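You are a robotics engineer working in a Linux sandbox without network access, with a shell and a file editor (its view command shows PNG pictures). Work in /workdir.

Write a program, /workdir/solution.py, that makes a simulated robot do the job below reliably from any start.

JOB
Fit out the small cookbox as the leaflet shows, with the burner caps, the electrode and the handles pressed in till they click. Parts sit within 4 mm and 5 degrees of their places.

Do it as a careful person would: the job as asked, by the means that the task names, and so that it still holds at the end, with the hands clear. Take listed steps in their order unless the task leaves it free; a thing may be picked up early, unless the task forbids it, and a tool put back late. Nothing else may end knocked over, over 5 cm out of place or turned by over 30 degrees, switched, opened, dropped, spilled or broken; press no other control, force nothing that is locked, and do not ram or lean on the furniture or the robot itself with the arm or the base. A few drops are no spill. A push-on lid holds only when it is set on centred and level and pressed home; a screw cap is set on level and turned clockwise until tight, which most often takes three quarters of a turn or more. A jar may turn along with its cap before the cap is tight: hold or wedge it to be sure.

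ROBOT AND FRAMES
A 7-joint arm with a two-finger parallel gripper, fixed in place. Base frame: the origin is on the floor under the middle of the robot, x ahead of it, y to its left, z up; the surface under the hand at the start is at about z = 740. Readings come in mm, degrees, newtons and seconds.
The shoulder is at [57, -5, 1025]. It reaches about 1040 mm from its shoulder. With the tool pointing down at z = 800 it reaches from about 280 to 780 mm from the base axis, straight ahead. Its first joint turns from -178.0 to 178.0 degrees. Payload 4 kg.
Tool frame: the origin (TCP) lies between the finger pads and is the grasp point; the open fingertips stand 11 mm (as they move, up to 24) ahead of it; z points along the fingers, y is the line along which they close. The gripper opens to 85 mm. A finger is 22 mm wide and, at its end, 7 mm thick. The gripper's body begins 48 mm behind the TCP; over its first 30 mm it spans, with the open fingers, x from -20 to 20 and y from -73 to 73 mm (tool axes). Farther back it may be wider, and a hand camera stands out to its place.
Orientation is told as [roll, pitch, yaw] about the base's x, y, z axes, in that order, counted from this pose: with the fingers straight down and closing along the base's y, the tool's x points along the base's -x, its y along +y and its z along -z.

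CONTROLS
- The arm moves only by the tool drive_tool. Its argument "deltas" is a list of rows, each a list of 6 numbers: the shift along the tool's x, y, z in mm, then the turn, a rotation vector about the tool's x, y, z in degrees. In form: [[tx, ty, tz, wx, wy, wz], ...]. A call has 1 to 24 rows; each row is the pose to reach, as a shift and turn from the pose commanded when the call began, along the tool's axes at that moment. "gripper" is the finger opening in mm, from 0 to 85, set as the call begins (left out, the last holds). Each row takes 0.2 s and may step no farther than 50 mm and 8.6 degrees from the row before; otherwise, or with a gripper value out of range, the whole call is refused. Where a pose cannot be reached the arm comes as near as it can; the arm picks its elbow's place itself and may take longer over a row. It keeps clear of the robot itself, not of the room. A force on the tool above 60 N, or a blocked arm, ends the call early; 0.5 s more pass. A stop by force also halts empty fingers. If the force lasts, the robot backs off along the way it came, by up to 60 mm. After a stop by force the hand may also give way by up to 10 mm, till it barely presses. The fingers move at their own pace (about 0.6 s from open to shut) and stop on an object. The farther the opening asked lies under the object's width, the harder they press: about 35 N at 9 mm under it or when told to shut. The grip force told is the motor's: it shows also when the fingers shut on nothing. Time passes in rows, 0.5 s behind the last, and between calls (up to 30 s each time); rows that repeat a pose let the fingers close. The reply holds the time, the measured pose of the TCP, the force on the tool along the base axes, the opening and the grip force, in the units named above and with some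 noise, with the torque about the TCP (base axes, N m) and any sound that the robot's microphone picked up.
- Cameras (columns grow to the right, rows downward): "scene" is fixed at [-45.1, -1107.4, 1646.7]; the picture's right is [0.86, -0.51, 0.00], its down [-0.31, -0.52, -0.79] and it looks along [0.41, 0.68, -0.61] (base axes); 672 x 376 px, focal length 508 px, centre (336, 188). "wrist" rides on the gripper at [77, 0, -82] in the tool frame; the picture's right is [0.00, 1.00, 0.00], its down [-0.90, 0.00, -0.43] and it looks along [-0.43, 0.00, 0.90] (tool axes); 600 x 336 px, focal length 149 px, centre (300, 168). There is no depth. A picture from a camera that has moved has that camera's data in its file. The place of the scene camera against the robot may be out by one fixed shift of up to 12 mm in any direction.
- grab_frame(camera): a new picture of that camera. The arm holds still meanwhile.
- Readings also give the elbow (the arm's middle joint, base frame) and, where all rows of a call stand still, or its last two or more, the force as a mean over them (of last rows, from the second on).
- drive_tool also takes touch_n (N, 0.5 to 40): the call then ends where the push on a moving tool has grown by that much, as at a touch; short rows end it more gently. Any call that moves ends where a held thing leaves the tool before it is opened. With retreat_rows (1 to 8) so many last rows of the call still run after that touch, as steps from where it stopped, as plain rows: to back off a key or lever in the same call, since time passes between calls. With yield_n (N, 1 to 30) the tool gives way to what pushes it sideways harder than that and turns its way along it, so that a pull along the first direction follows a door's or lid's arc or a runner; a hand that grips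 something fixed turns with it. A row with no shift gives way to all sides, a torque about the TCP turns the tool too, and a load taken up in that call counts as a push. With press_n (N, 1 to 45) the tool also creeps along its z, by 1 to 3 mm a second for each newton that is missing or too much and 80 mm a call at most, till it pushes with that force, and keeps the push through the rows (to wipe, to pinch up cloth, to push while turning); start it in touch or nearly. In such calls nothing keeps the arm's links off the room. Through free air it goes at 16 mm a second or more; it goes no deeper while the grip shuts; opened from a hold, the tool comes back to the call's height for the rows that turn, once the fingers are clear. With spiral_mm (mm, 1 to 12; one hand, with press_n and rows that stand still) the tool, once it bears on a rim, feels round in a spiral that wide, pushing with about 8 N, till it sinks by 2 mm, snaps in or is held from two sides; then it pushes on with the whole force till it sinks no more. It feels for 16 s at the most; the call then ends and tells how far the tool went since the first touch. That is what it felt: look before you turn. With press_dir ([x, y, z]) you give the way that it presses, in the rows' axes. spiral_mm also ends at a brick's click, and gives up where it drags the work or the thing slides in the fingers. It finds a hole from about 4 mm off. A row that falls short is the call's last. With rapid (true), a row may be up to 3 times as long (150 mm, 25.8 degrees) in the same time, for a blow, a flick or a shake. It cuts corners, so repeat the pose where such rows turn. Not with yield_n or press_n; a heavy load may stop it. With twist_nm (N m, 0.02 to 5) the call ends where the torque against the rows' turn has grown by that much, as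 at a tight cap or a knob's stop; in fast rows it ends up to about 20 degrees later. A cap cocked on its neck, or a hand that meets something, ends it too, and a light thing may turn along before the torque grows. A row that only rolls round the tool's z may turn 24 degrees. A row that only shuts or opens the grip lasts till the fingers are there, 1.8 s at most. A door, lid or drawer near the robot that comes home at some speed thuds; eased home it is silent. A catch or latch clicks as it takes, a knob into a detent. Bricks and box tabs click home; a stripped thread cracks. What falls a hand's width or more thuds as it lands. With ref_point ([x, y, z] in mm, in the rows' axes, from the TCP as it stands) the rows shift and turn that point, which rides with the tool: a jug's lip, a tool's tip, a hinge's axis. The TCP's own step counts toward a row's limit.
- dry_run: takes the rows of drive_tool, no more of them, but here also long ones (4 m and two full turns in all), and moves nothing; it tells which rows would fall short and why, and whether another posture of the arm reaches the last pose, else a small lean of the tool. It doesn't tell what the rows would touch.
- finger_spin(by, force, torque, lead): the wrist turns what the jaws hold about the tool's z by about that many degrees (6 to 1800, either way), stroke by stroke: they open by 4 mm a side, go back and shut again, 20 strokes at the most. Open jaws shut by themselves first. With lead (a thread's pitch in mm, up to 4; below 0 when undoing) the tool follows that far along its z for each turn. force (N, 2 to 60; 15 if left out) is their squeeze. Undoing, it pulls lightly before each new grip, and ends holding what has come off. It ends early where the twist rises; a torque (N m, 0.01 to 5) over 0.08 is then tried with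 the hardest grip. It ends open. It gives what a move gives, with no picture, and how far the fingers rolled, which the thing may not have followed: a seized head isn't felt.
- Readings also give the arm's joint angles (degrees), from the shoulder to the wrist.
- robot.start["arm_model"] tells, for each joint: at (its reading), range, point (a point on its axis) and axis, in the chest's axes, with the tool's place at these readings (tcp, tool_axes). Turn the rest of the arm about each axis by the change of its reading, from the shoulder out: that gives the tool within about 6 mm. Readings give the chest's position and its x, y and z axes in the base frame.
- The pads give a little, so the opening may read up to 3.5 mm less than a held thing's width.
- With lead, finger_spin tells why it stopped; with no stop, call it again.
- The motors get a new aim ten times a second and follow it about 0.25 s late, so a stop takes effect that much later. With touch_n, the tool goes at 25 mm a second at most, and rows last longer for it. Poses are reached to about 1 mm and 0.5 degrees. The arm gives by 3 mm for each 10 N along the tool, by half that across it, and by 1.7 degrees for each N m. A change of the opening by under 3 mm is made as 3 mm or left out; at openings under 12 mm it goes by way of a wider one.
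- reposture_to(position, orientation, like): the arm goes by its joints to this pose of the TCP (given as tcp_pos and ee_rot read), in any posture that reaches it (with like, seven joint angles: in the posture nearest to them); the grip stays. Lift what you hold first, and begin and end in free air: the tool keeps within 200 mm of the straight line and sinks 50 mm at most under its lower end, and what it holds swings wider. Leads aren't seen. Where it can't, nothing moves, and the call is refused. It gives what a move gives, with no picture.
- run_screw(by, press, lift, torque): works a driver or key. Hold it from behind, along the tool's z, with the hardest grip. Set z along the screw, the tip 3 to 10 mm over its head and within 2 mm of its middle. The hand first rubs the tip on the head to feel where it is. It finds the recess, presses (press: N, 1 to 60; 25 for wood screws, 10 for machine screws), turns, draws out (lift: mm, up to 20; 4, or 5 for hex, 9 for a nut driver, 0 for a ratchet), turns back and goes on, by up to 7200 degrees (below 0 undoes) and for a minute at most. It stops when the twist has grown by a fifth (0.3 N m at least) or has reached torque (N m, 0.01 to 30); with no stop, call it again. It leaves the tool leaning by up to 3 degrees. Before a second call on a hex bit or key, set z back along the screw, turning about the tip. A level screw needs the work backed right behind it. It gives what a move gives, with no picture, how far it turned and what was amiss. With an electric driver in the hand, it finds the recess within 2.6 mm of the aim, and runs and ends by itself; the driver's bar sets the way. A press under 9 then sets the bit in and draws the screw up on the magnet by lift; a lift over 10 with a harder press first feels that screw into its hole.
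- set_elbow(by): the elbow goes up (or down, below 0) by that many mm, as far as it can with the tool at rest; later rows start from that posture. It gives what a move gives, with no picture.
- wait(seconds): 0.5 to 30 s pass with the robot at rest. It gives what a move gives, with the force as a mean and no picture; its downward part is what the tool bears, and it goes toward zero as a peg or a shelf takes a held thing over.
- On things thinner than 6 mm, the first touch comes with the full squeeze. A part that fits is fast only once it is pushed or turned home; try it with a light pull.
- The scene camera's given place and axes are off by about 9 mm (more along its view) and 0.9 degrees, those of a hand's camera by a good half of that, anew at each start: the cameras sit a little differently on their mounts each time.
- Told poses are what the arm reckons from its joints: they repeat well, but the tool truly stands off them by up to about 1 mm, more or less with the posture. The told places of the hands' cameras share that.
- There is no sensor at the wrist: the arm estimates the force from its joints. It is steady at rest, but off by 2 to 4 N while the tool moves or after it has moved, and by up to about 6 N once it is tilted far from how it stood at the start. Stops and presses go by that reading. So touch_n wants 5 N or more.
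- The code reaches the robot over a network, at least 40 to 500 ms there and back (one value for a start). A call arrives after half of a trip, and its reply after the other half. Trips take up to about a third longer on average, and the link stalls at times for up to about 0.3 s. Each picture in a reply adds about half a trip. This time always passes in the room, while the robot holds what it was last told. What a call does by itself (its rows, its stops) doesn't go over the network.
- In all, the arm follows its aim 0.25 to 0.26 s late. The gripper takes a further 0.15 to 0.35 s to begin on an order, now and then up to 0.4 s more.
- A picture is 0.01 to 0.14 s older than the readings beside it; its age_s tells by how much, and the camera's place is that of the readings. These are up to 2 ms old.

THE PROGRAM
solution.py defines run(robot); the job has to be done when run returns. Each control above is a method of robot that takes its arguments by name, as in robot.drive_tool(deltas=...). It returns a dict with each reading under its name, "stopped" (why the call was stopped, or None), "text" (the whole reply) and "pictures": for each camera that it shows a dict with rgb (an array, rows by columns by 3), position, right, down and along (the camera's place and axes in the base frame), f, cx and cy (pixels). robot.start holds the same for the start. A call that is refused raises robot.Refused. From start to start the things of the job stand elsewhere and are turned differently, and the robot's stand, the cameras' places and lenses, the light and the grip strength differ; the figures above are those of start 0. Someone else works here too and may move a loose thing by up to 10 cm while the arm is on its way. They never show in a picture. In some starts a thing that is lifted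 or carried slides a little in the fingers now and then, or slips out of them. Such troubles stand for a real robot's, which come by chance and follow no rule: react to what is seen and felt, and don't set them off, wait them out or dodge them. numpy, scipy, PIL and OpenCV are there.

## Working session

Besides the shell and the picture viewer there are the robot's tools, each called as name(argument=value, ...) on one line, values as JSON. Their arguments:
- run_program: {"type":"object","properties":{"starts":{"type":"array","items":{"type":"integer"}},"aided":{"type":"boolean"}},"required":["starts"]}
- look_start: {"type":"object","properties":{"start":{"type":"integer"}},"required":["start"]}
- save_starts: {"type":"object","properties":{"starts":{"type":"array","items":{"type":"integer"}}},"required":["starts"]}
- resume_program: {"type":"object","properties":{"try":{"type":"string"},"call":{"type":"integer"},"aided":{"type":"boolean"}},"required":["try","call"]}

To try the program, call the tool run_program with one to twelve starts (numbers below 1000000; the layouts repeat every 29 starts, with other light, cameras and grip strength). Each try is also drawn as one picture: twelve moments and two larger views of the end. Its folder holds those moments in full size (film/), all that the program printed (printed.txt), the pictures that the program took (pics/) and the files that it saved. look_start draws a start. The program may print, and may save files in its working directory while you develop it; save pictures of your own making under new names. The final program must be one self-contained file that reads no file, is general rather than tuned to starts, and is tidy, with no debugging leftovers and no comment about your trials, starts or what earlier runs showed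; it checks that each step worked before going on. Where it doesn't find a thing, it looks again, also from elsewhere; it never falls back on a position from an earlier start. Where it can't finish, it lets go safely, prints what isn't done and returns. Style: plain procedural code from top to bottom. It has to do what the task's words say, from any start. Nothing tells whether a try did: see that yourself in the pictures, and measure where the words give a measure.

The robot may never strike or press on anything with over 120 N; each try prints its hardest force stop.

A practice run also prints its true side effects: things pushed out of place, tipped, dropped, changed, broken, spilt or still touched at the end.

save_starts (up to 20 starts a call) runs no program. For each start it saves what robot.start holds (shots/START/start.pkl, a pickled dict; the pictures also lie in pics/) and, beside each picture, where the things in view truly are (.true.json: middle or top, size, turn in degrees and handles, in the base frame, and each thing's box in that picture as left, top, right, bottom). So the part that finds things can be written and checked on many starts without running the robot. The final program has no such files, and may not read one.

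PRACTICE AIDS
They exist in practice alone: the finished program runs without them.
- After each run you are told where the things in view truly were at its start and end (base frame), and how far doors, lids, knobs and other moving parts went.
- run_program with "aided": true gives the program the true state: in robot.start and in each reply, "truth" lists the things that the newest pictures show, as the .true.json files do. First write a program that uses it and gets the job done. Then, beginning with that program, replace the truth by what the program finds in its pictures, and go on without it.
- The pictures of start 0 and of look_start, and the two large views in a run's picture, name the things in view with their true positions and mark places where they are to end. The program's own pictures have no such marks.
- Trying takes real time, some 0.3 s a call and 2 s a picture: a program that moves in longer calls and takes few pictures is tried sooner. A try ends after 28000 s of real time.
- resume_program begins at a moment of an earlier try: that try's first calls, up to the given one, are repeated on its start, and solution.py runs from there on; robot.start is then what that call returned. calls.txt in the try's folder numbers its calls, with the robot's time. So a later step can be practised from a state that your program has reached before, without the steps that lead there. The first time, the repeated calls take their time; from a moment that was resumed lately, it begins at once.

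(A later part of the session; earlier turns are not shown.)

```bash
cd /workdir && cat src/g_look.py && cat story.py && cat off.py && ls runs | tail -30
```

```text
# ---------------------------------------------------------------- looking around

def viewpoint(target, distance, spin=0, out=0, side=0):
    """The tool pose that has the camera at a distance from a target, leaning outward and sideways."""
    facing = turn(z=bearing(target)[0]) @ turn(side, -out) @ turn(z=180 + spin) @ DOWN
    return shift(*target) @ facing @ shift(*-S.camera[:3, 3]) @ shift(0.1 * distance, 0, -distance)


def photos(poses, gap):
    """Pictures from those of the poses that the hand gets to."""
    map_heights()
    return [photo() for pose in poses if travel(within_reach(pose), gap)]


def learn_table_colour(views, points):
    colours = [sample(view.rgb, project(view, points))[in_sight(view, points, [shell()])] for view in views]
    S.table_colour = np.percentile(np.concatenate(colours), 65, axis=0)


def line_up(box, views, leeway):
    """Puts the cookbox where the views show it: by its outline within some leeway, then by all of its edges."""
    scan(box, views, around(box.pose, x=(leeway, 4), y=(leeway, 4), yaw=(10, 2)))
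    for ranges in (dict(x=(60, 1), yaw=(2.8, 0.7)), dict(y=(60, 1), yaw=(2.8, 0.7)),
                   dict(x=(7, 1), y=(7, 1), yaw=(0.6, 0.3))):
        scan(box, views, around(box.pose, box.pose, **ranges), outline=False)


def spot_box(views):
    """Sets the cookbox roughly where the views show it, with its front toward the robot."""
    colours, seen = overhead(views, 85, 1300)
    room = seen & (bearing(apply(S.frame, PLAN))[1] > 330)
    spots = best_matches(tints(colours)["grey"].mean(0), seen, room, SHELL, shift(), 2)
    for spot, yaw in product(spots, (0, 90, 180, 270)):
        box = make_thing("box", spot @ turn(z=yaw))
        if box.pose[:2, 0] @ (box.pose[:2, 3] - S.shoulder[:2]) > 0:
            line_up(box, views, 32)
            box.score = fit(box, views, (10, 10, 0.01, 0.001, 0.001, 3))
            S.box = box if box.score > S.box.score else S.box
    return S.box.score > 0


def find_box(attempt):
    """Finds the cookbox from high up, then measures it and the camera's mount from all sides."""
    S.box = make_thing("box", shift(z=-1000))
    start = bearing(S.tool[:3, 3])[0]
    sides = np.copysign([0, 1, 1], [0, start, -start])      # the hand stays between its start and straight ahead
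    targets = [apply(shift(*S.shoulder[:2], S.frame[2, 3]) @ turn(z=side * (10 + 14 * attempt) or start), [600, 0, 0])
               for side in sides]
    high = photos([viewpoint(target, 420, 0, 16, 20 * attempt * side) for target, side in zip(targets, sides)], 85)
    if not high:
        return False
    learn_table_colour(high, apply(shift(*targets[0]) @ turn(z=start), PLAN[150:270:8, 130:550:8].reshape(-1, 3)))
    calibrate_on_fingers(high)
    if not spot_box(high):
        return False
    sides = (270, 0, 0, 0), (220, 70, 0, 15), (210, 150, 0, 0), (220, 0, 25, 0), (210, -150, 0, 0), (220, -70, 0, -15)
    views = photos([viewpoint(apply(S.box.pose, [0, 0, 50]), *side) @ shift(12) for side in sides], 85)
    if len(views) < 3:
        return False
    beside = [(x, y, 0) for x, y in product(range(-200, 100, 10), range(-450, 450, 10)) if abs(y) > 200]
    learn_table_colour(high + views, apply(S.box.pose, beside))
    calibrate_on_fingers(high + views)
    for view in views:
        mask_hand(view)
    line_up(S.box, views, 24)
    S.box.score = fit(S.box, views, (20, 20, 3, 0.001, 0.001, 5), (3, 2, 2, 1.5, 1.5), trust=0.3)
    return views if S.box.score > 0.2 else None


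def survey(jitter=0):
    """Pictures of the whole table around the cookbox, from spots that differ by some jitter each time."""
    poses = []
    for x, y in ((-190, 0), (-180, -230), (-170, -440), (90, -440), (60, -250),
                 (60, 250), (110, 440), (-170, 480), (-200, 340), (-180, 180)):
        target = apply(S.frame, [x, y, 0] + jitter * S.random.uniform(-1, 1, 3) * [1, 1, 0])
        reach = bearing(target)[1]
        poses.append(viewpoint(target, 245, out=np.clip((reach - 660) / 8, 0, 28) + np.clip((reach - 310) / 4, -20, 0)))
    return photos(poses, 0)


def look_into_box():
    """Pictures of the cookbox, each time from the same four places, even after it has been moved."""
    for _ in range(2):
        views = photos([S.box.pose @ shift(0, y, 60) @ turn(y=-out) @ turn(z=180) @ DOWN @ shift(-50, 0, -135)
                        for out, y in ((22, -85), (-8, -85), (-8, 85), (22, 85))], 0)
        if check_box(views) or not check_box(views, 110):
            break
    S.box_seen = S.box.pose
    for view in views:
        view.box = S.box.pose
    return views


def look_at(thing, count=3):
    """Close pictures of a thing, each from another side."""
    map_heights()
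    target, near = thing.pose[:3, 3], 135 + 0.35 * thing.shape.radius
    poses = np.array([viewpoint(target, distance, spin, out) @ shift(ahead * distance, side * distance)
                      for distance, spin, out, (ahead, side) in product(
                          (near, 1.25 * near, 1.7 * near), range(-135, 136, 45), (-25, 0, 20, 40),
                          ((0, -0.45), (0, 0.45), (0.2, 0), (-0.15, 0)))])
    poses = poses[arm_cost(poses) < 2]
    poses = poses[clearance(poses, hand_shape(0).skin[::2]) >= 25]
    worth = np.array([view_worth(thing, SimpleNamespace(**{**vars(S.blank), "told": pose @ S.camera}))
                      for pose in poses])
    views = []
    while len(views) < count and worth.any():
        effort = arm_cost(poses) + norm(rotvec(poses @ inv(S.aim)), axis=1) / 90
        best = (worth * np.exp(-0.12 * effort + 0.02 * S.random.normal(size=len(worth)))).argmax()
        if travel(poses[best], 0):
            views.append(photo())
        ways = unit((poses @ S.camera)[:, :3, 3] - target)
        worth *= np.minimum(norm(ways - ways[best], axis=1) / 0.65, 1)
        worth[worth < 0.03] = 0
    return views


def check_box(views, leeway=0):
    """Refits the cookbox, and what is seated in it, to close views. False if they don't show it within some leeway."""
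    unmoved, moved = (make_thing("box", shift(z=S.frame[2, 3] - pose[2, 3]) @ pose)
                      for pose in (S.box_seen, S.box.pose))
    if leeway:
        line_up(moved, views, leeway)
    others = [make_thing(thing.kind, moved.pose @ thing.seat) for thing in seated()] + ([S.held] if S.held else [])
    scan(moved, views, around(moved.pose, moved.pose, x=(2, 1), y=(2, 1)), others, outline=False)
    for box in unmoved, moved:
        box.score = fit(box, views, (1.5, 1.5, 0.15, 0.001, 0.001, 0.5), (3, 2, 1.5), others)
    if max(unmoved.score, moved.score) < (0.42 if S.held else 0.68) * S.good_fit:
        return False
    S.box = best_of([unmoved, moved])
    for thing in seated():
        thing.pose = S.box.pose @ thing.seat
    return True


def note_if_seated(part):
    """Counts a part that needs no click as fitted, if it has been seen in an open seat."""
    for seat, yaw in product(open_seats(part.kind), range(0, 360, LEAFLET[part.kind][1])):
        place = seat @ turn(z=yaw)
        weights = [1, 1, 1.2, 0.15 if part.kind == "burner" else 0.7, 1, 1]
        miss = between(shift(), inv(S.box.pose @ place) @ part.pose) * weights
        if part.kind not in CLICKING and part.score > 0.7 and norm(miss[:3]) < 2.8 and norm(miss[3:]) < 3:
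            part.seat, part.pose = place, S.box.pose @ place


def missing(kind):
    return sum(thing.kind == kind and thing.score > 0.7 for thing in S.things) < KINDS[kind].count


def inspect(part):
    """Looks closely at where a part should be, and gives the loose parts of its kind that are seen there."""
    views, place, earlier = look_at(part), part.pose[:3, 3], part.score
    if len(views) < 2:
        return [part]
    if not in_box(part.pose):
        update_things(views)
    seen = [study(thing, views) for thing in loose(part.kind) if norm(thing.pose[:2, 3] - place[:2]) < 35]
    for thing in seen:      # the electrode is faint, but two sightings that agree bear each other out
        if thing.kind == "electrode" and earlier > 0.6 and norm(thing.pose[:3, 3] - place) < 6:
            thing.score *= 1.6
    if all(thing.score < 0.9 for thing in seen) and (seen or missing(part.kind)):
        S.things = without(S.things, seen)
        if not in_box(part.pose):
            cues = [np.clip(tints(view.rgb)[KINDS[part.kind].colour], 0, 1) for view in views]
            seen.append(study(hunt(part.kind, views, cues, place), views))
            seen[-1].score *= 0.85
        seen = [thing for thing in [best_of(seen or [part])] if thing.score > 0.55]
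        S.things += seen
        S.mistaken += [part] if 0 < earlier < 1 and not seen else []
    for thing in seen:
        note_if_seated(thing)
    return [thing for thing in seen if norm(thing.pose[:2, 3] - place[:2]) < 35]


def search_box(kind):
    """Looks for a part that has come into the cookbox, or against it, since its last pictures."""
    views, cues = [], []
    for view, before in product(look_into_box(), S.box_views):
        if norm(between(inv(view.box) @ view.tool, inv(before.box) @ before.tool)) < 25:
            views.append(view)
            cues.append(changes(view, before))
    if len(views) > 1:
        part = hunt(kind, views, cues, S.box.pose[:3, 3])
        if part.score > 0.6 and study(part, views).score > 0.6:
            S.things.append(part)


def search(kind, place):
    """Looks for a part that is gone: around the place where it was last, in the cookbox and all over the table."""
    near = norm(place[:2] - S.box.pose[:2, 3]) < 190 + SHAPES[kind].radius
    if near:
        search_box(kind)
    if missing(kind) and not in_box(shift(*place)):
        S.things.append(make_thing(kind, shift(*place[:2], S.frame[2, 3] + 15)))
        inspect(S.things[-1])
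    if missing(kind):
        update_things(survey(50))
    if missing(kind) and not near:
        search_box(kind)


import sys,glob,re,numpy as np
def arr(s): return np.array([float(x) for x in s.split()])
for f in sorted(glob.glob(f'/workdir/runs/{sys.argv[1]}*/log.txt'),key=lambda f:int(f.split('start')[1].split('/')[0])):
    L=open(f).read().split('\n'); s=int(f.split('start')[1].split('/')[0]); print('==',f.split('/')[-2],'L%d'%(s%29),L[-2].strip()); o=[]; odd=False; t0=0; kind=''
    for l in L[:-1]:
        w=l.split(); t=re.search(r'TRUE\[([^\]]*)\]',l); e=np.linalg.norm(arr(t.group(1))) if t else 0
        m=re.search(r'>> (\w+) (\w+)',l); x=None
        if m: kind=m.group(2); o.append(m.group(1).upper()+(re.search(r'tilt(\d+)',l).group(1) if m.group(1)=='lay' else '')); odd|=m.group(1)=='lay'; nf=0
        m=re.search(r' (study|hunt) (\w+) .*tilt(\d+) s([\d.]+)',l)
        if m:
            tt=re.search(r' t(\d+)',l); d=int(m.group(3))-int(tt.group(1)) if tt else 0
            if m.group(1)=='hunt' or e>3 or abs(d)>7: x='%s(%s,%.1f%s)'%(m.group(1)[:2],m.group(3),float(m.group(4)),' e%.0f/%d'%(e,d) if e>3 or abs(d)>7 else '')
        if 'look_in_hand' in l and e>3: x='ih%.0f'%e
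        m=re.search(r'feel \(True, .left ([\d.]+)',l)
        if m and float(m.group(1))>3: x='hit%.0f'%float(m.group(1))
        if 'confirm True' in l and (e>3 or not re.search(r' t[012] ',l)): x='WRONG%.0f'%e
        for a,b in (('INJECT','INJ'),('left the tool','drop'),('out of reach','REACH'),('next_move NONE','NONE'),("reach_for ('NONE'",'gone'),('REPOSTURE','REPOSTURE'),('Error','ERROR'),('pick (False','pick-'),('slide False','slide-'),('lay False','lay-'),('press (False','press-'),('check_box False','BOX-'),('confirm False','conf-'),('blocked','BLOCKED'),('above 60','FORCE'),('GAVE UP','GAVEUP'),('put_aside','aside'),('FAILED','trav-')):
            if a in l and not (b=='trav-' and o and o[-1]=='drop'): x=b
        if 'survey' in l and int(w[2][1:])>25: x='survey'
        if x: o.append(x); odd=True
        if 'confirm True' in l or 'GAVE UP' in l or 'END' in l:
            if odd: print(' ',t0,kind[:3],' '.join(o)[:int(sys.argv[2]) if len(sys.argv)>2 else 330])
            o=[]; odd=False; t0=w[0]
import glob,pickle,time,sys
from mont import load,mont,up
for f_ in sorted(glob.glob('/workdir/src/*.py')): exec(compile(open(f_).read(),f_,'exec'))
np.set_printoptions(suppress=True,precision=2,linewidth=200)
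S.shoulder=np.array([60,0,1025.]); S.mount=np.eye(4); S.table=740.
def views_of(D):
    V=[]
    for p in D:
        S.tool=p['tool']; S.gap=p['gap']; v=make_view(p); v.raw=p['rgb']; v.tag=p.get('tag'); mask_hand(v,10); V.append(v)
    return V
def over(v,things,f=2,gain=1.3,crop=None,hand=True):
    a=np.clip(up(v.raw,f)*gain,0,255).astype(np.uint8)
    for t in things:
        i=shown_edges(t,v,[o for o in things if o is not t],False)
        if len(i):
            for x,y in ((project(v,apply(t.pose,t.shape.points[i]))+.5)*f).astype(int): a[y,x]=(0,255,0)
    if hand: a[cv2.morphologyEx(cv2.resize(v.clear,None,fx=f,fy=f),cv2.MORPH_GRADIENT,np.ones((2,2)))>0]=(255,0,255)
    if crop is not None:
        c=((project(v,crop[0])+.5)*f).astype(int); w,h=crop[1:]; x=int(np.clip(c[0]-w//2,0,a.shape[1]-w)); y=int(np.clip(c[1]-h//2,0,a.shape[0]-h)); a=a[y:y+h,x:x+w]
    return a
RUNS={int(f.split('start')[1].split('/')[0]):f for f in sorted(glob.glob('/workdir/runs/01[12]_start*/views.pkl'))}
RUNS=dict(sorted(RUNS.items()))
BOX=[b for _,b in load('/workdir/boxes.pkl')]
KN={'short burner':'burner','burner cap':'cap','crossover tube':'tube','spark electrode':'electrode','short heat tent':'tent','small grate':'grate','carry handle':'handle','small cookbox':'box'}
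def truths(D):
    T={}
    for p in D:
        for t in p['truth']:
            if t['name'] in KN and not any(k[0]==t['name'] and norm(np.subtract(k[1],t['centre']))<4 for k in T): T[t['name'],tuple(t['centre'])]=dict(t,kind=KN[t['name']])
    return list(T.values())
def ready(s):
    D=load(RUNS[s]); S.mount,S.table_colour,B,S.camera=load('/workdir/cal.pkl')[s]; V=views_of(D)
    for v in V: mask_hand(v)
    S.box=make_thing('box',B); S.things=[S.box]; S.table=B[2,3]
    return V,truths(D)
def as_old(v,frame):
    L=inv(frame)@v.told@S.mount
    return dict(rgb=v.raw,position=L[:3,3],right=L[:3,0],down=L[:3,1],along=L[:3,2],f=v.focal,cx=300,cy=168)
def tpose(t):
    return shift(*t['centre'])@turn(z=t['yaw']+{'tube':0}.get(t['kind'],90))
def rview(run,n):
    p=load(f'/workdir/runs/{run}/p{n:03d}.pkl'); f=sorted(glob.glob(f'/workdir/runs/{run}/pics/*_wrist.png'),key=lambda f:int(f.split('/')[-1].split('_')[0]))[n]
    p['rgb']=cv2.imread(f)[...,::-1].copy(); S.tool=p['tool']; S.gap=p['gap']; v=make_view(p); v.raw=p['rgb']; v.truth=p['truth']; mask_hand(v); return v
def restore(run,n):
    p=load(f'/workdir/runs/{run}/p{n:03d}.pkl'); st=p['state']
    for k in('mount','table_colour','camera','frame','in_hand','failed'): setattr(S,k,st[k])
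    S.box=make_thing('box',st['box']); S.good_fit=0.45; S.box_seen=S.box.pose; S.things=[]; S.mistaken=[]; S.random=np.random.default_rng(0)
    for k,po,se,sc in st['things']: t=make_thing(k,po); t.seat=se; t.score=sc; S.things.append(t)
    S.aim=S.tool=p['tool']; S.gap=S.held_gap=p['gap']; S.held=st['held'] and make_thing(st['held'],S.tool@S.in_hand)
    try: z=np.load(f'/workdir/runs/{run}/table.npz'); S.top,S.tall=z['top'],z['tall']; S.inland=2*(cv2.distanceTransform(S.top,cv2.DIST_L2,5)-cv2.distanceTransform(1-S.top,cv2.DIST_L2,5))
    except OSError: pass
    S.reply={'joint angles':[0]*7}
def tposes(v): return [dict(t,kind=KN[t['name']]) for t in v.truth if t['name'] in KN]
def over(v,things,f=2,gain=1.3,crop=None,hand=False):
    a=np.clip(255*(np.clip(up(v.raw,f)/255,0,1))**(1/gain),0,255).astype(np.uint8)
    for t in things:
        i=shown_edges(t,v,[o for o in things if o is not t],False)
        if len(i):
            P=t.shape.points[i]; A=t.shape.along[i]*0.3
            for p,q in zip(*[((project(v,apply(t.pose,P+s*A))+.5)*f-.5).round().astype(int) for s in(1,-1)]): cv2.line(a,tuple(map(int,p)),tuple(map(int,q)),(0,255,0))
    if crop is not None:
        c=((project(v,crop[0])+.5)*f).astype(int); w,h=crop[1:]; x=int(np.clip(c[0]-w//2,0,a.shape[1]-w)); y=int(np.clip(c[1]-h//2,0,a.shape[0]-h)); a=a[y:y+h,x:x+w]
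    return a
def ortho(v,pose,xr,yr,z,res=10,gain=2):
    g=np.moveaxis(np.mgrid[xr[1]:xr[0]:-1/res,yr[1]:yr[0]:-1/res],0,-1); P=np.dstack([g,np.full(g.shape[:2],z)])
    a=np.uint8(255*np.clip(sample(np.float32(v.raw),project(v,apply(pose,P)),cv2.INTER_CUBIC)/255,0,1)**(1/gain))
    for x in range(int(xr[0])//5*5+5,int(xr[1]),5): r=int((xr[1]-x)*res); a[r,:25]=(0,255,0); cv2.putText(a,str(x),(26,r+4),0,.35,(0,255,0))
    for y in range(int(yr[0])//5*5+5,int(yr[1]),5): r=int((yr[1]-y)*res); a[:15,r]=(0,255,0); cv2.putText(a,str(y),(r-8,26),0,.35,(0,255,0))
    return a
def box_sets(run):
    import re
    return [14]+[int(m) for m in re.findall(r' p(\d+) +(?:sits_right|confirm True)',open(f'/workdir/runs/{run}/log.txt').read())]
def fview(run,n,gap=0):
    import json
    f=sorted(glob.glob(f'/workdir/runs/{run}/pics/*_wrist.png'),key=lambda f:int(f.split('/')[-1].split('_')[0]))[n]
    p=json.load(open(f[:-3]+'json')); p['rgb']=cv2.imread(f)[...,::-1].copy(); S.gap=gap; v=make_view(p); v.tool=v.told@inv(S.camera); v.raw=p['rgb']; v.truth=[]; mask_hand(v); return v
023_start104
023_start105
023_start106
023_start107
023_start108
023_start109
023_start88
023_start92
023_start99
024_start110
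024_start111
024_start112
024_start113
024_start114
024_start115
024_start116
024_start117
024_start118
024_start119
024_start120
024_start121
025_start114
025_start121
026_start110
026_start111
026_start114
026_start121
027_start110
028_start110
029_start110
```

```bash
cd /workdir && cat tipdev.py; tail -22 solution.py; cat runs/029_start110/printed.txt | cut -c1-220; python story.py 026 600; cat src/b_shapes.py
```

```text
def show(tag):
    r=S.robot.grab_frame(camera='wrist'); t=min([t for t in r['truth'] if 'tent' in t['name']],key=lambda t:norm(t['centre']-S.tool[:3,3]))
    tip=apply(S.tool,[0,0,fingertip(S.gap)])
    print(tag,'gap',S.gap,'tip %.1f %.1f'%((tip-P0)@way,tip[2]-740),'tent %.1f %.1f'%((t['centre']-P0)@way,t['centre'][2]-740),'tilt',t['tilt'],S.reply['ft_force'])
def run(robot):
    global way,P0
    S.robot, S.heard, S.held = robot, "", None
    S.shoulder = np.array([60, 0, 1025.0]); read(robot.start)
    way=unit(S.tool[:3,2]*[-1,-1,0]); P0=apply(S.tool,[0,0,24])
    show('start')
    #BODY
    map_heights()
    travel(viewpoint(apply(S.frame, [-120, 0, 0]), 340), 40)
    left = [f"{len(open_seats(kind))} x {kind}" for kind in LEAFLET if open_seats(kind)]
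    print("Not fitted: " + ", ".join(left) if left else "The cookbox is fitted out.")


def show(tag):
    r=S.robot.grab_frame(camera='wrist'); t=min([t for t in r['truth'] if 'tent' in t['name']],key=lambda t:norm(t['centre']-S.tool[:3,3]))
    tip=apply(S.tool,[0,0,fingertip(S.gap)])
    print(tag,'gap',S.gap,'tip %.1f %.1f'%((tip-P0)@way,tip[2]-740),'tent %.1f %.1f'%((t['centre']-P0)@way,t['centre'][2]-740),'tilt',t['tilt'],S.reply['ft_force'])
def run(robot):
    global way,P0
    S.robot, S.heard, S.held = robot, "", None
    S.shoulder = np.array([60, 0, 1025.0]); read(robot.start)
    way=unit(S.tool[:3,2]*[-1,-1,0]); P0=apply(S.tool,[0,0,24])
    show('start')
    #BODY
    drive([shift(z=-2)@S.aim]*4,gripper=10.5); show('open')
    move(shift(*30*way[:2],-2)@S.aim,4,touch_n=12); show('swept')
    set_gap(36); show('wide')
    for k in range(4):
        move(shift(*10*way[:2])@S.aim,4); show(k)
start gap 5.9 tip -0.4 35.9 tent 5.1 22.0 tilt 92 [-0.1, -0.7, 1.3]
open gap 11.7 tip -1.5 35.6 tent 1.5 21.0 tilt 101 [-0.4, 1.0, 4.3]
swept gap 11.7 tip 29.4 31.9 tent 24.3 25.0 tilt 55 [1.6, -0.2, 0.5]
wide gap 36.3 tip 30.8 32.3 tent 32.0 23.0 tilt 37 [1.3, -0.1, 0.0]
0 gap 36.3 tip 41.0 32.3 tent 36.4 22.0 tilt 32 [1.1, -0.9, 0.6]
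1 gap 36.3 tip 50.9 32.5 tent 40.0 21.0 tilt 27 [0.0, -0.7, 1.3]
2 gap 36.3 tip 60.6 32.0 tent 41.4 12.0 tilt 0 [0.7, 0.6, 2.6]
3 gap 36.3 tip 70.7 32.6 tent 41.4 12.0 tilt 0 [1.0, 1.3, 0.9]
== 026_start110 L23 708 c398 p135  END cpu 153
  0 ten SEAT drop pick- SEAT INJ hu(60,0.1 e68/-86) SEAT
  281 ten SLIDE SEAT INJ SEAT
  393 ten LAY88 ih7 LAY88 LAY88 LAY88 LAY88 SEAT INJ SEAT
== 026_start111 L24 617 c279 p98  END cpu 356
  0 ten SEAT INJ hu(44,0.5 e130/-28) st(44,0.5 e130/-28) survey SEAT
  265 ten SEAT INJ BLOCKED trav- hu(50,0.4 e23/-96) NONE LAY88 hu(147,1.2) LAY88 LAY88 trav- trav- LAY88 trav- trav- REACH trav- trav- trav- trav- trav- trav- trav- trav- trav- trav- trav- SEAT trav- gone pick- trav- trav- trav- trav- trav- trav- trav- trav- trav- trav- trav- SEAT trav- gone pick- trav- trav- trav- trav- trav- trav- trav- trav- trav- trav- trav- trav- trav- SEAT trav- gone pick- trav- trav- trav- trav- trav- trav- trav- trav- trav- trav- trav- trav- SEAT trav- gone pick- trav- trav- trav- trav- trav- trav- trav- trav- trav- trav- trav- trav- trav- trav- SEAT trav- gone pick- trav- trav-
  617 ten trav-
== 026_start114 L27 662 c374 p137  END cpu 161
  0 ten SEAT INJ SEAT
  175 ten SEAT INJ hu(81,0.2 e132/6) st(81,0.2 e131/6) survey hu(29,0.2 e173/29) SEAT
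  353 ten NONE hu(170,0.0 e130/170) survey LAY88 LAY88 drop lay- LAY88 LAY88 SEAT INJ SEAT
== 026_start121 L5 351 c154 p51  END cpu 236
  0 ten SEAT INJ hu(94,0.0 e62/-52) SEAT
  259 ten hu(146,1.0) LAY88 trav- trav- trav- trav- trav- trav- trav- trav- trav- trav- trav- SEAT trav- gone pick- trav- trav- trav- trav- trav- trav- trav- trav- trav- trav- trav- SEAT trav- gone pick- trav- trav- trav- trav- trav- trav- trav- trav- trav- trav- trav- SEAT trav- gone pick- trav- trav- trav- trav- trav- trav- trav- trav- trav- trav- trav- SEAT trav- gone pick- trav- trav- trav- trav- trav- trav- trav- trav- trav- trav- trav- SEAT trav- gone pick- trav- trav- trav- trav- trav- trav- trav- trav- trav- trav- trav- SEAT trav- gone pick- trav- trav- trav- trav- trav- trav- trav- trav- trav- 
  351 ten trav-
# ---------------------------------------------------------------- shapes, as unions of convex solids

def block(x0, x1, y0, y1, z0, z1):
    return np.array(list(product((x0, x1), (y0, y1), (z0, z1))), float)


def ring(x, y, radius, z, sides=20):
    angles = np.arange(sides) * 2 * np.pi / sides
    return np.c_[x + radius * np.cos(angles), y + radius * np.sin(angles), np.full(sides, z)]


def oblong(x0, x1, y0, y1, z):
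    return np.array([[x0, y0, z], [x1, y0, z], [x1, y1, z], [x0, y1, z]], float)


def post(x, y, radius, z0, z1):
    return np.r_[ring(x, y, radius, z0), ring(x, y, radius, z1)]


def rod(y, z, radius, x0, x1):
    return post(y, z, radius, x0, x1)[:, [2, 0, 1]]


def rounded(corners, radius):
    ball = np.concatenate([ring(0, 0, np.cos(a), np.sin(a), 12) for a in np.radians(range(-90, 91, 30))])
    core = corners - radius * np.sign(corners - corners.mean(0))
    return np.unique((core[:, None] + radius * ball).reshape(-1, 3).round(6), axis=0)


def make_shape(solids, marks=(), spacing=2.5):
    """Face planes, edge samples and skin samples of solids; marks are outlines on upward faces."""
    planes, edges, skin = [], [], []
    for corners in solids:
        hull = ConvexHull(corners)
        normals = hull.equations[:, :3]
        planes.append(np.unique(hull.equations.round(5), axis=0))
        for i, triangle in enumerate(corners[hull.simplices]):
            n = int(np.ptp(triangle, axis=0).max() / spacing) + 1
            a, b = np.triu_indices(n + 1)
            skin.append(np.c_[a, b - a, n - b] @ triangle / n)
            edges += [(*np.delete(triangle, k, 0), normals[i], normals[j])
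                      for k, j in enumerate(hull.neighbors[i]) if j > i and normals[i] @ normals[j] < 0.9999]
    for mark in marks:
        edges += [(a, b, (0, 0, 1), (0, 0, 0.5)) for a, b in zip(mark, np.roll(mark, 1, 0))]
    samples = []
    for a, b, left, right in edges:
        n = max(1, int(norm(b - a) / spacing))
        samples += [(a + (b - a) * (k + 0.5) / n, (b - a) / n, left, right) for k in range(n)]
    points, along, left, right = np.array(samples).swapaxes(0, 1)
    corners = np.concatenate(solids)
    skin = np.concatenate([corners, points, *skin])
    skin = skin[np.unique((skin / spacing / 1.5).round(), axis=0, return_index=True)[1]]
    return SimpleNamespace(solids=solids, planes=planes, corners=corners, skin=skin, points=points, along=along,
                           left=left, right=right, sharp=(left * right).sum(1) < 0.8,
                           radius=norm(corners, axis=1).max())


def box_shape():
    """The cookbox: origin on the table under its middle, x to its back, y to its left."""
    solids = [block(-108.7, 108.7, -139.7, 139.7, 12.2, 14.6), post(-42.1, 0, 9.7, 14, 26.2)]
    marks = [ring(-42.1, 0, 3.8, 26.2)]
    for s in (1, -1):
        solids += [block(s * 104.3, s * 108.7, -139.7, 139.7, 12.2, 90.2),      # walls
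                   block(-108.7, 108.7, s * 135.3, s * 139.7, 12.2, 90.2),
                   rod(s * 106.5, 90.2, 2.05, -139.7, 139.7)[:, [1, 0, 2]],     # rim
                   rod(s * 137.4, 90.2, 2.05, -108.7, 108.7),
                   block(-36, 36, s * 139.7, s * 166.1, 67.8, 77.4),            # handle bracket
                   block(s * 87.7, s * 104.3, -135.3, 135.3, 48.5, 53),         # tent ledge
                   block(-104.3, 104.3, s * 128.2, s * 135.3, 75.6, 81),        # grate ledges
                   block(s * 99.7, s * 104.3, -135.3, 135.3, 75.6, 81),
                   block(57.3, 80.2, s * 60.5, s * 83.7, 14, 35.1),             # post and peg
                   post(68.5, s * 72, 2.2, 35, 48.5),
                   block(-75.9, -68.3, s * 59, s * 85, 14, 25.2),               # beds of cradle and fork
                   block(12.5, 27.3, s * 33.2, s * 38.8, 14, 29.7)]
        marks.append(oblong(-25.2, 25.2, s * 152, s * 158.4, 77.4))
        for t in (1, -1):
            solids += [block(-75.9, -68.3, s * 72 + t * 13.1, s * 72 + t * 17.7, 14, 41.6),
                       block(19.9 + t * 7.4, 19.9 + t * 11.7, s * 33.2, s * 38.8, 14, 39)]
            solids += [block(s * 89.4, s * 104.3, t * y - 1.5, t * y + 1.5, 52, 60.7) for y in (25.2, 46.8, 97.3)]
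    return make_shape(solids, marks, 4)


@cache
def hand_shape(gap):
    """The gripper with its linkage, camera and wrist, in the tool frame."""
    half, tip = gap / 2, fingertip(gap)
    crank = np.arcsin(37 / 57.5) - np.arcsin((half - 5.7) / 57.5)
    inner, outer = (half + 7.5, tip - 44.5), (half + 25.5, tip - 51)
    knuckle = (30.6 + 31.5 * np.cos(crank) + 3.8 * np.sin(crank), -83.5 + 31.5 * np.sin(crank) - 3.8 * np.cos(crank))
    links = (([inner, (half + 6, tip - 22)], 5.5, 8), ([inner, outer], 5.5, 13.5),
             ([inner, (13.2, -77.5)], 6, 19.5), ([outer, knuckle, (30.6, -83.5)], 6.5, 13.5))
    finger = [block(-11, 11, half, half + 7.5, tip - 38, tip)]
    finger += [np.concatenate([rod(y, z, radius, -width, width) for y, z in joints]) for joints, radius, width in links]
    body = [np.r_[oblong(-22, 22, -14, 14, -56), post(0, 0, 39, -66, -150)],
            post(0, 0, 48, -150, -350), block(40, 98, -22, 22, -73, -135)]
    return make_shape(finger + [solid * [1, -1, 1] for solid in finger] + body, spacing=4)


def pads_shape(gap):
    """The finger pads as the camera sees them, with their rounded tips and the brackets behind them."""
    half, tip = gap / 2, fingertip(gap)
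    ends = [post(x, tip - 4.5, 4.5, half, half + 6.5)[:, [0, 2, 1]] for x in (-6.5, 6.5)]
    finger = [np.concatenate([*ends, oblong(-11, 11, half, half + 6.5, tip - 37)]),
              np.r_[oblong(-8, 8, half + 6, half + 8, tip - 11),
                    block(-8, 8, half + 6, half + 12.5, tip - 19, tip - 44)]]
    return make_shape(finger + [solid * [1, -1, 1] for solid in finger], spacing=1.5)


def fingertip(gap):
    """How far the fingertips stand ahead of the TCP."""
    return np.sqrt(57.5 ** 2 - (gap / 2 - 5.7) ** 2) - 33


def crossing(planes, origins, ways):
    """Where lines enter and leave a convex solid; they miss it where entry lies beyond exit."""
    rate = ways @ planes[:, :3].T
    at = -(origins @ planes[:, :3].T + planes[:, 3] + 0.05) / np.where(abs(rate) < 1e-9, 1e-9, rate)
    return np.where(rate < -1e-9, at, -1e9).max(-1), np.where(rate < -1e-9, 1e9, at).min(-1)


SHAPES = {
    "box": box_shape(),
    "burner": make_shape(
        [np.r_[rod(0, 0, 11.4, -81, -57), rod(0, 0, 9, -83, -52.2)],
         np.r_[rod(0, 0, 8.3, -52.5, 46), rod(0, 0, 3.7, 56, 56)],
         block(52, 82.2, -11, 11, -1, 1.8)], [ring(70.8, 0, 3.5, 1.8)]),
    "cap": make_shape([np.r_[post(0, 0, 7.75, -8.6, 7.5), ring(0, 0, 6.9, 9)]]),
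    "tube": make_shape([block(-58, 58, -5.6, 5.6, -6.7, 6.8)]),
    "electrode": make_shape(
        [np.r_[post(0, 0, 6.9, -10.5, 9.6), ring(0, 0, 5.1, 12.9)],
         post(0, 0, 3.6, -19.7, -10), post(0, 0, 1, 12, 20)]),
    "tent": make_shape(
        [np.array([(x, s * y, z) for x in (-96.8, 96.8) for y, z in ((0, 12.3), (0, 10.5), (21.8, -2.8), (21.8, -4.6))])
         for s in (1, -1)] + [block(-96.8, 96.8, s * 20.3, s * 21.8, -12.1, -2.8) for s in (1, -1)]),
    "grate": make_shape(
        [block(s * 97.7, s * 102.2, -66.3, 66.3, -4.6, 4.1) for s in (1, -1)]
        + [block(-97.7, 97.7, y - 2.3, y + 2.3, -4.6, 4.1) for y in 25.6 * np.arange(-2.5, 3)], spacing=4),
    "handle": make_shape(
        [rounded(block(-44.7, 44.7, -9.8, 9.8, -5.6, 16.6), 4.8), block(-25, 25, -1.6, 1.6, -16.7, -5)]),
    "handle rack": make_shape(
        [block(-158, 158, -22.3, 22.3, 0, 17.2)], [oblong(x - 26, x + 26, -2.9, 2.9, 17.2) for x in (-81.7, 77.5)], 4),
    "burner rack": make_shape(
        [block(-63, 63, -45.5, 45.5, 0, 4.2)] + [block(x - 5, x + 5, -45.5, 45.5, 4, 10) for x in (-47, 37)]
        + [block(x - 5, x + 5, *y, 4, 20.5) for x in (-47, 37) for y in ((-45.5, -36.5), (-17.3, 17.3), (36.5, 45.5))]),
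}
SHELL = make_shape([block(-110, 110, -141, 141, 5, 92), block(-36, 36, -167, 167, 67, 78)], spacing=50)
ON_SIDE = shift(z=10) @ turn(x=90)

# For each kind: how many there are, their colour and the height at which it shows best, how far off
# their height may be, the fit that is beyond doubt, and the ways in which they come to rest.
KINDS = {kind: SimpleNamespace(count=count, colour=colour, height=height, rise=rise, sure=sure, rests=rests)
         for kind, count, colour, height, rise, sure, rests in (
    ("grate", 2, "black", 6, 0.02, 0.36, [shift(z=5)]),
    ("tent", 3, "glossy", 6, 0.02, 0.44, [shift(z=12.4), shift(z=10) @ turn(x=145), shift(z=10) @ turn(x=-145)]),
    ("burner", 2, "steel", 15, 4.5, 0.33, [shift(z=10.5) @ turn(z=yaw) @ turn(y=0.8) for yaw in (0, 180)]),
    ("handle", 2, "black", 15, 4.5, 0.48, [shift(z=17), ON_SIDE, turn(z=180) @ ON_SIDE, shift(z=17) @ turn(x=180)]),
    ("handle rack", 1, "wood", 15, 0.02, 0.3, [turn(z=yaw) for yaw in (0, 180)]),
    ("burner rack", 1, "wood", 6, 0.02, 0.27, [turn(z=yaw) for yaw in range(0, 360, 90)]),
    ("tube", 1, "copper", 6, 4.5, 0.35, [shift(z=7)]),
    ("cap", 2, "brass", 6, 4.5, 0.35,
     [shift(z=8.75)] + [shift(z=-2) @ turn(z=yaw) @ ON_SIDE for yaw in range(0, 180, 45)]),
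    ("electrode", 1, "white", 30, 4.5, 0.24,
     [shift(z=20)] + [shift(z=-3) @ turn(z=yaw) @ ON_SIDE for yaw in range(0, 360, 45)]))}

# The steps of the leaflet: each kind's places in the cookbox, and the turn after which a part is the same again.
LEAFLET = {"burner": ([shift(-2.2, y, 37.8) for y in (72, -72)], 360),
           "cap": ([shift(68.5, y, 48) for y in (72, -72)], 30),
           "tube": ([shift(19.9, 0, 37.8) @ turn(z=90)], 180),
           "electrode": ([shift(-42.1, 0, 37)], 30),
           "tent": ([shift(0, y, 66) for y in (0, 72, -72)], 180),
           "grate": ([shift(0, y, 86.9) for y in (67.5, -67.5)], 180),
           "handle": ([shift(0, y, 83) for y in (155.2, -155.2)], 180)}

# The parts that click, and how far over their seats the press begins.
CLICKING = {"cap": 3, "electrode": 3, "handle": 4}
```

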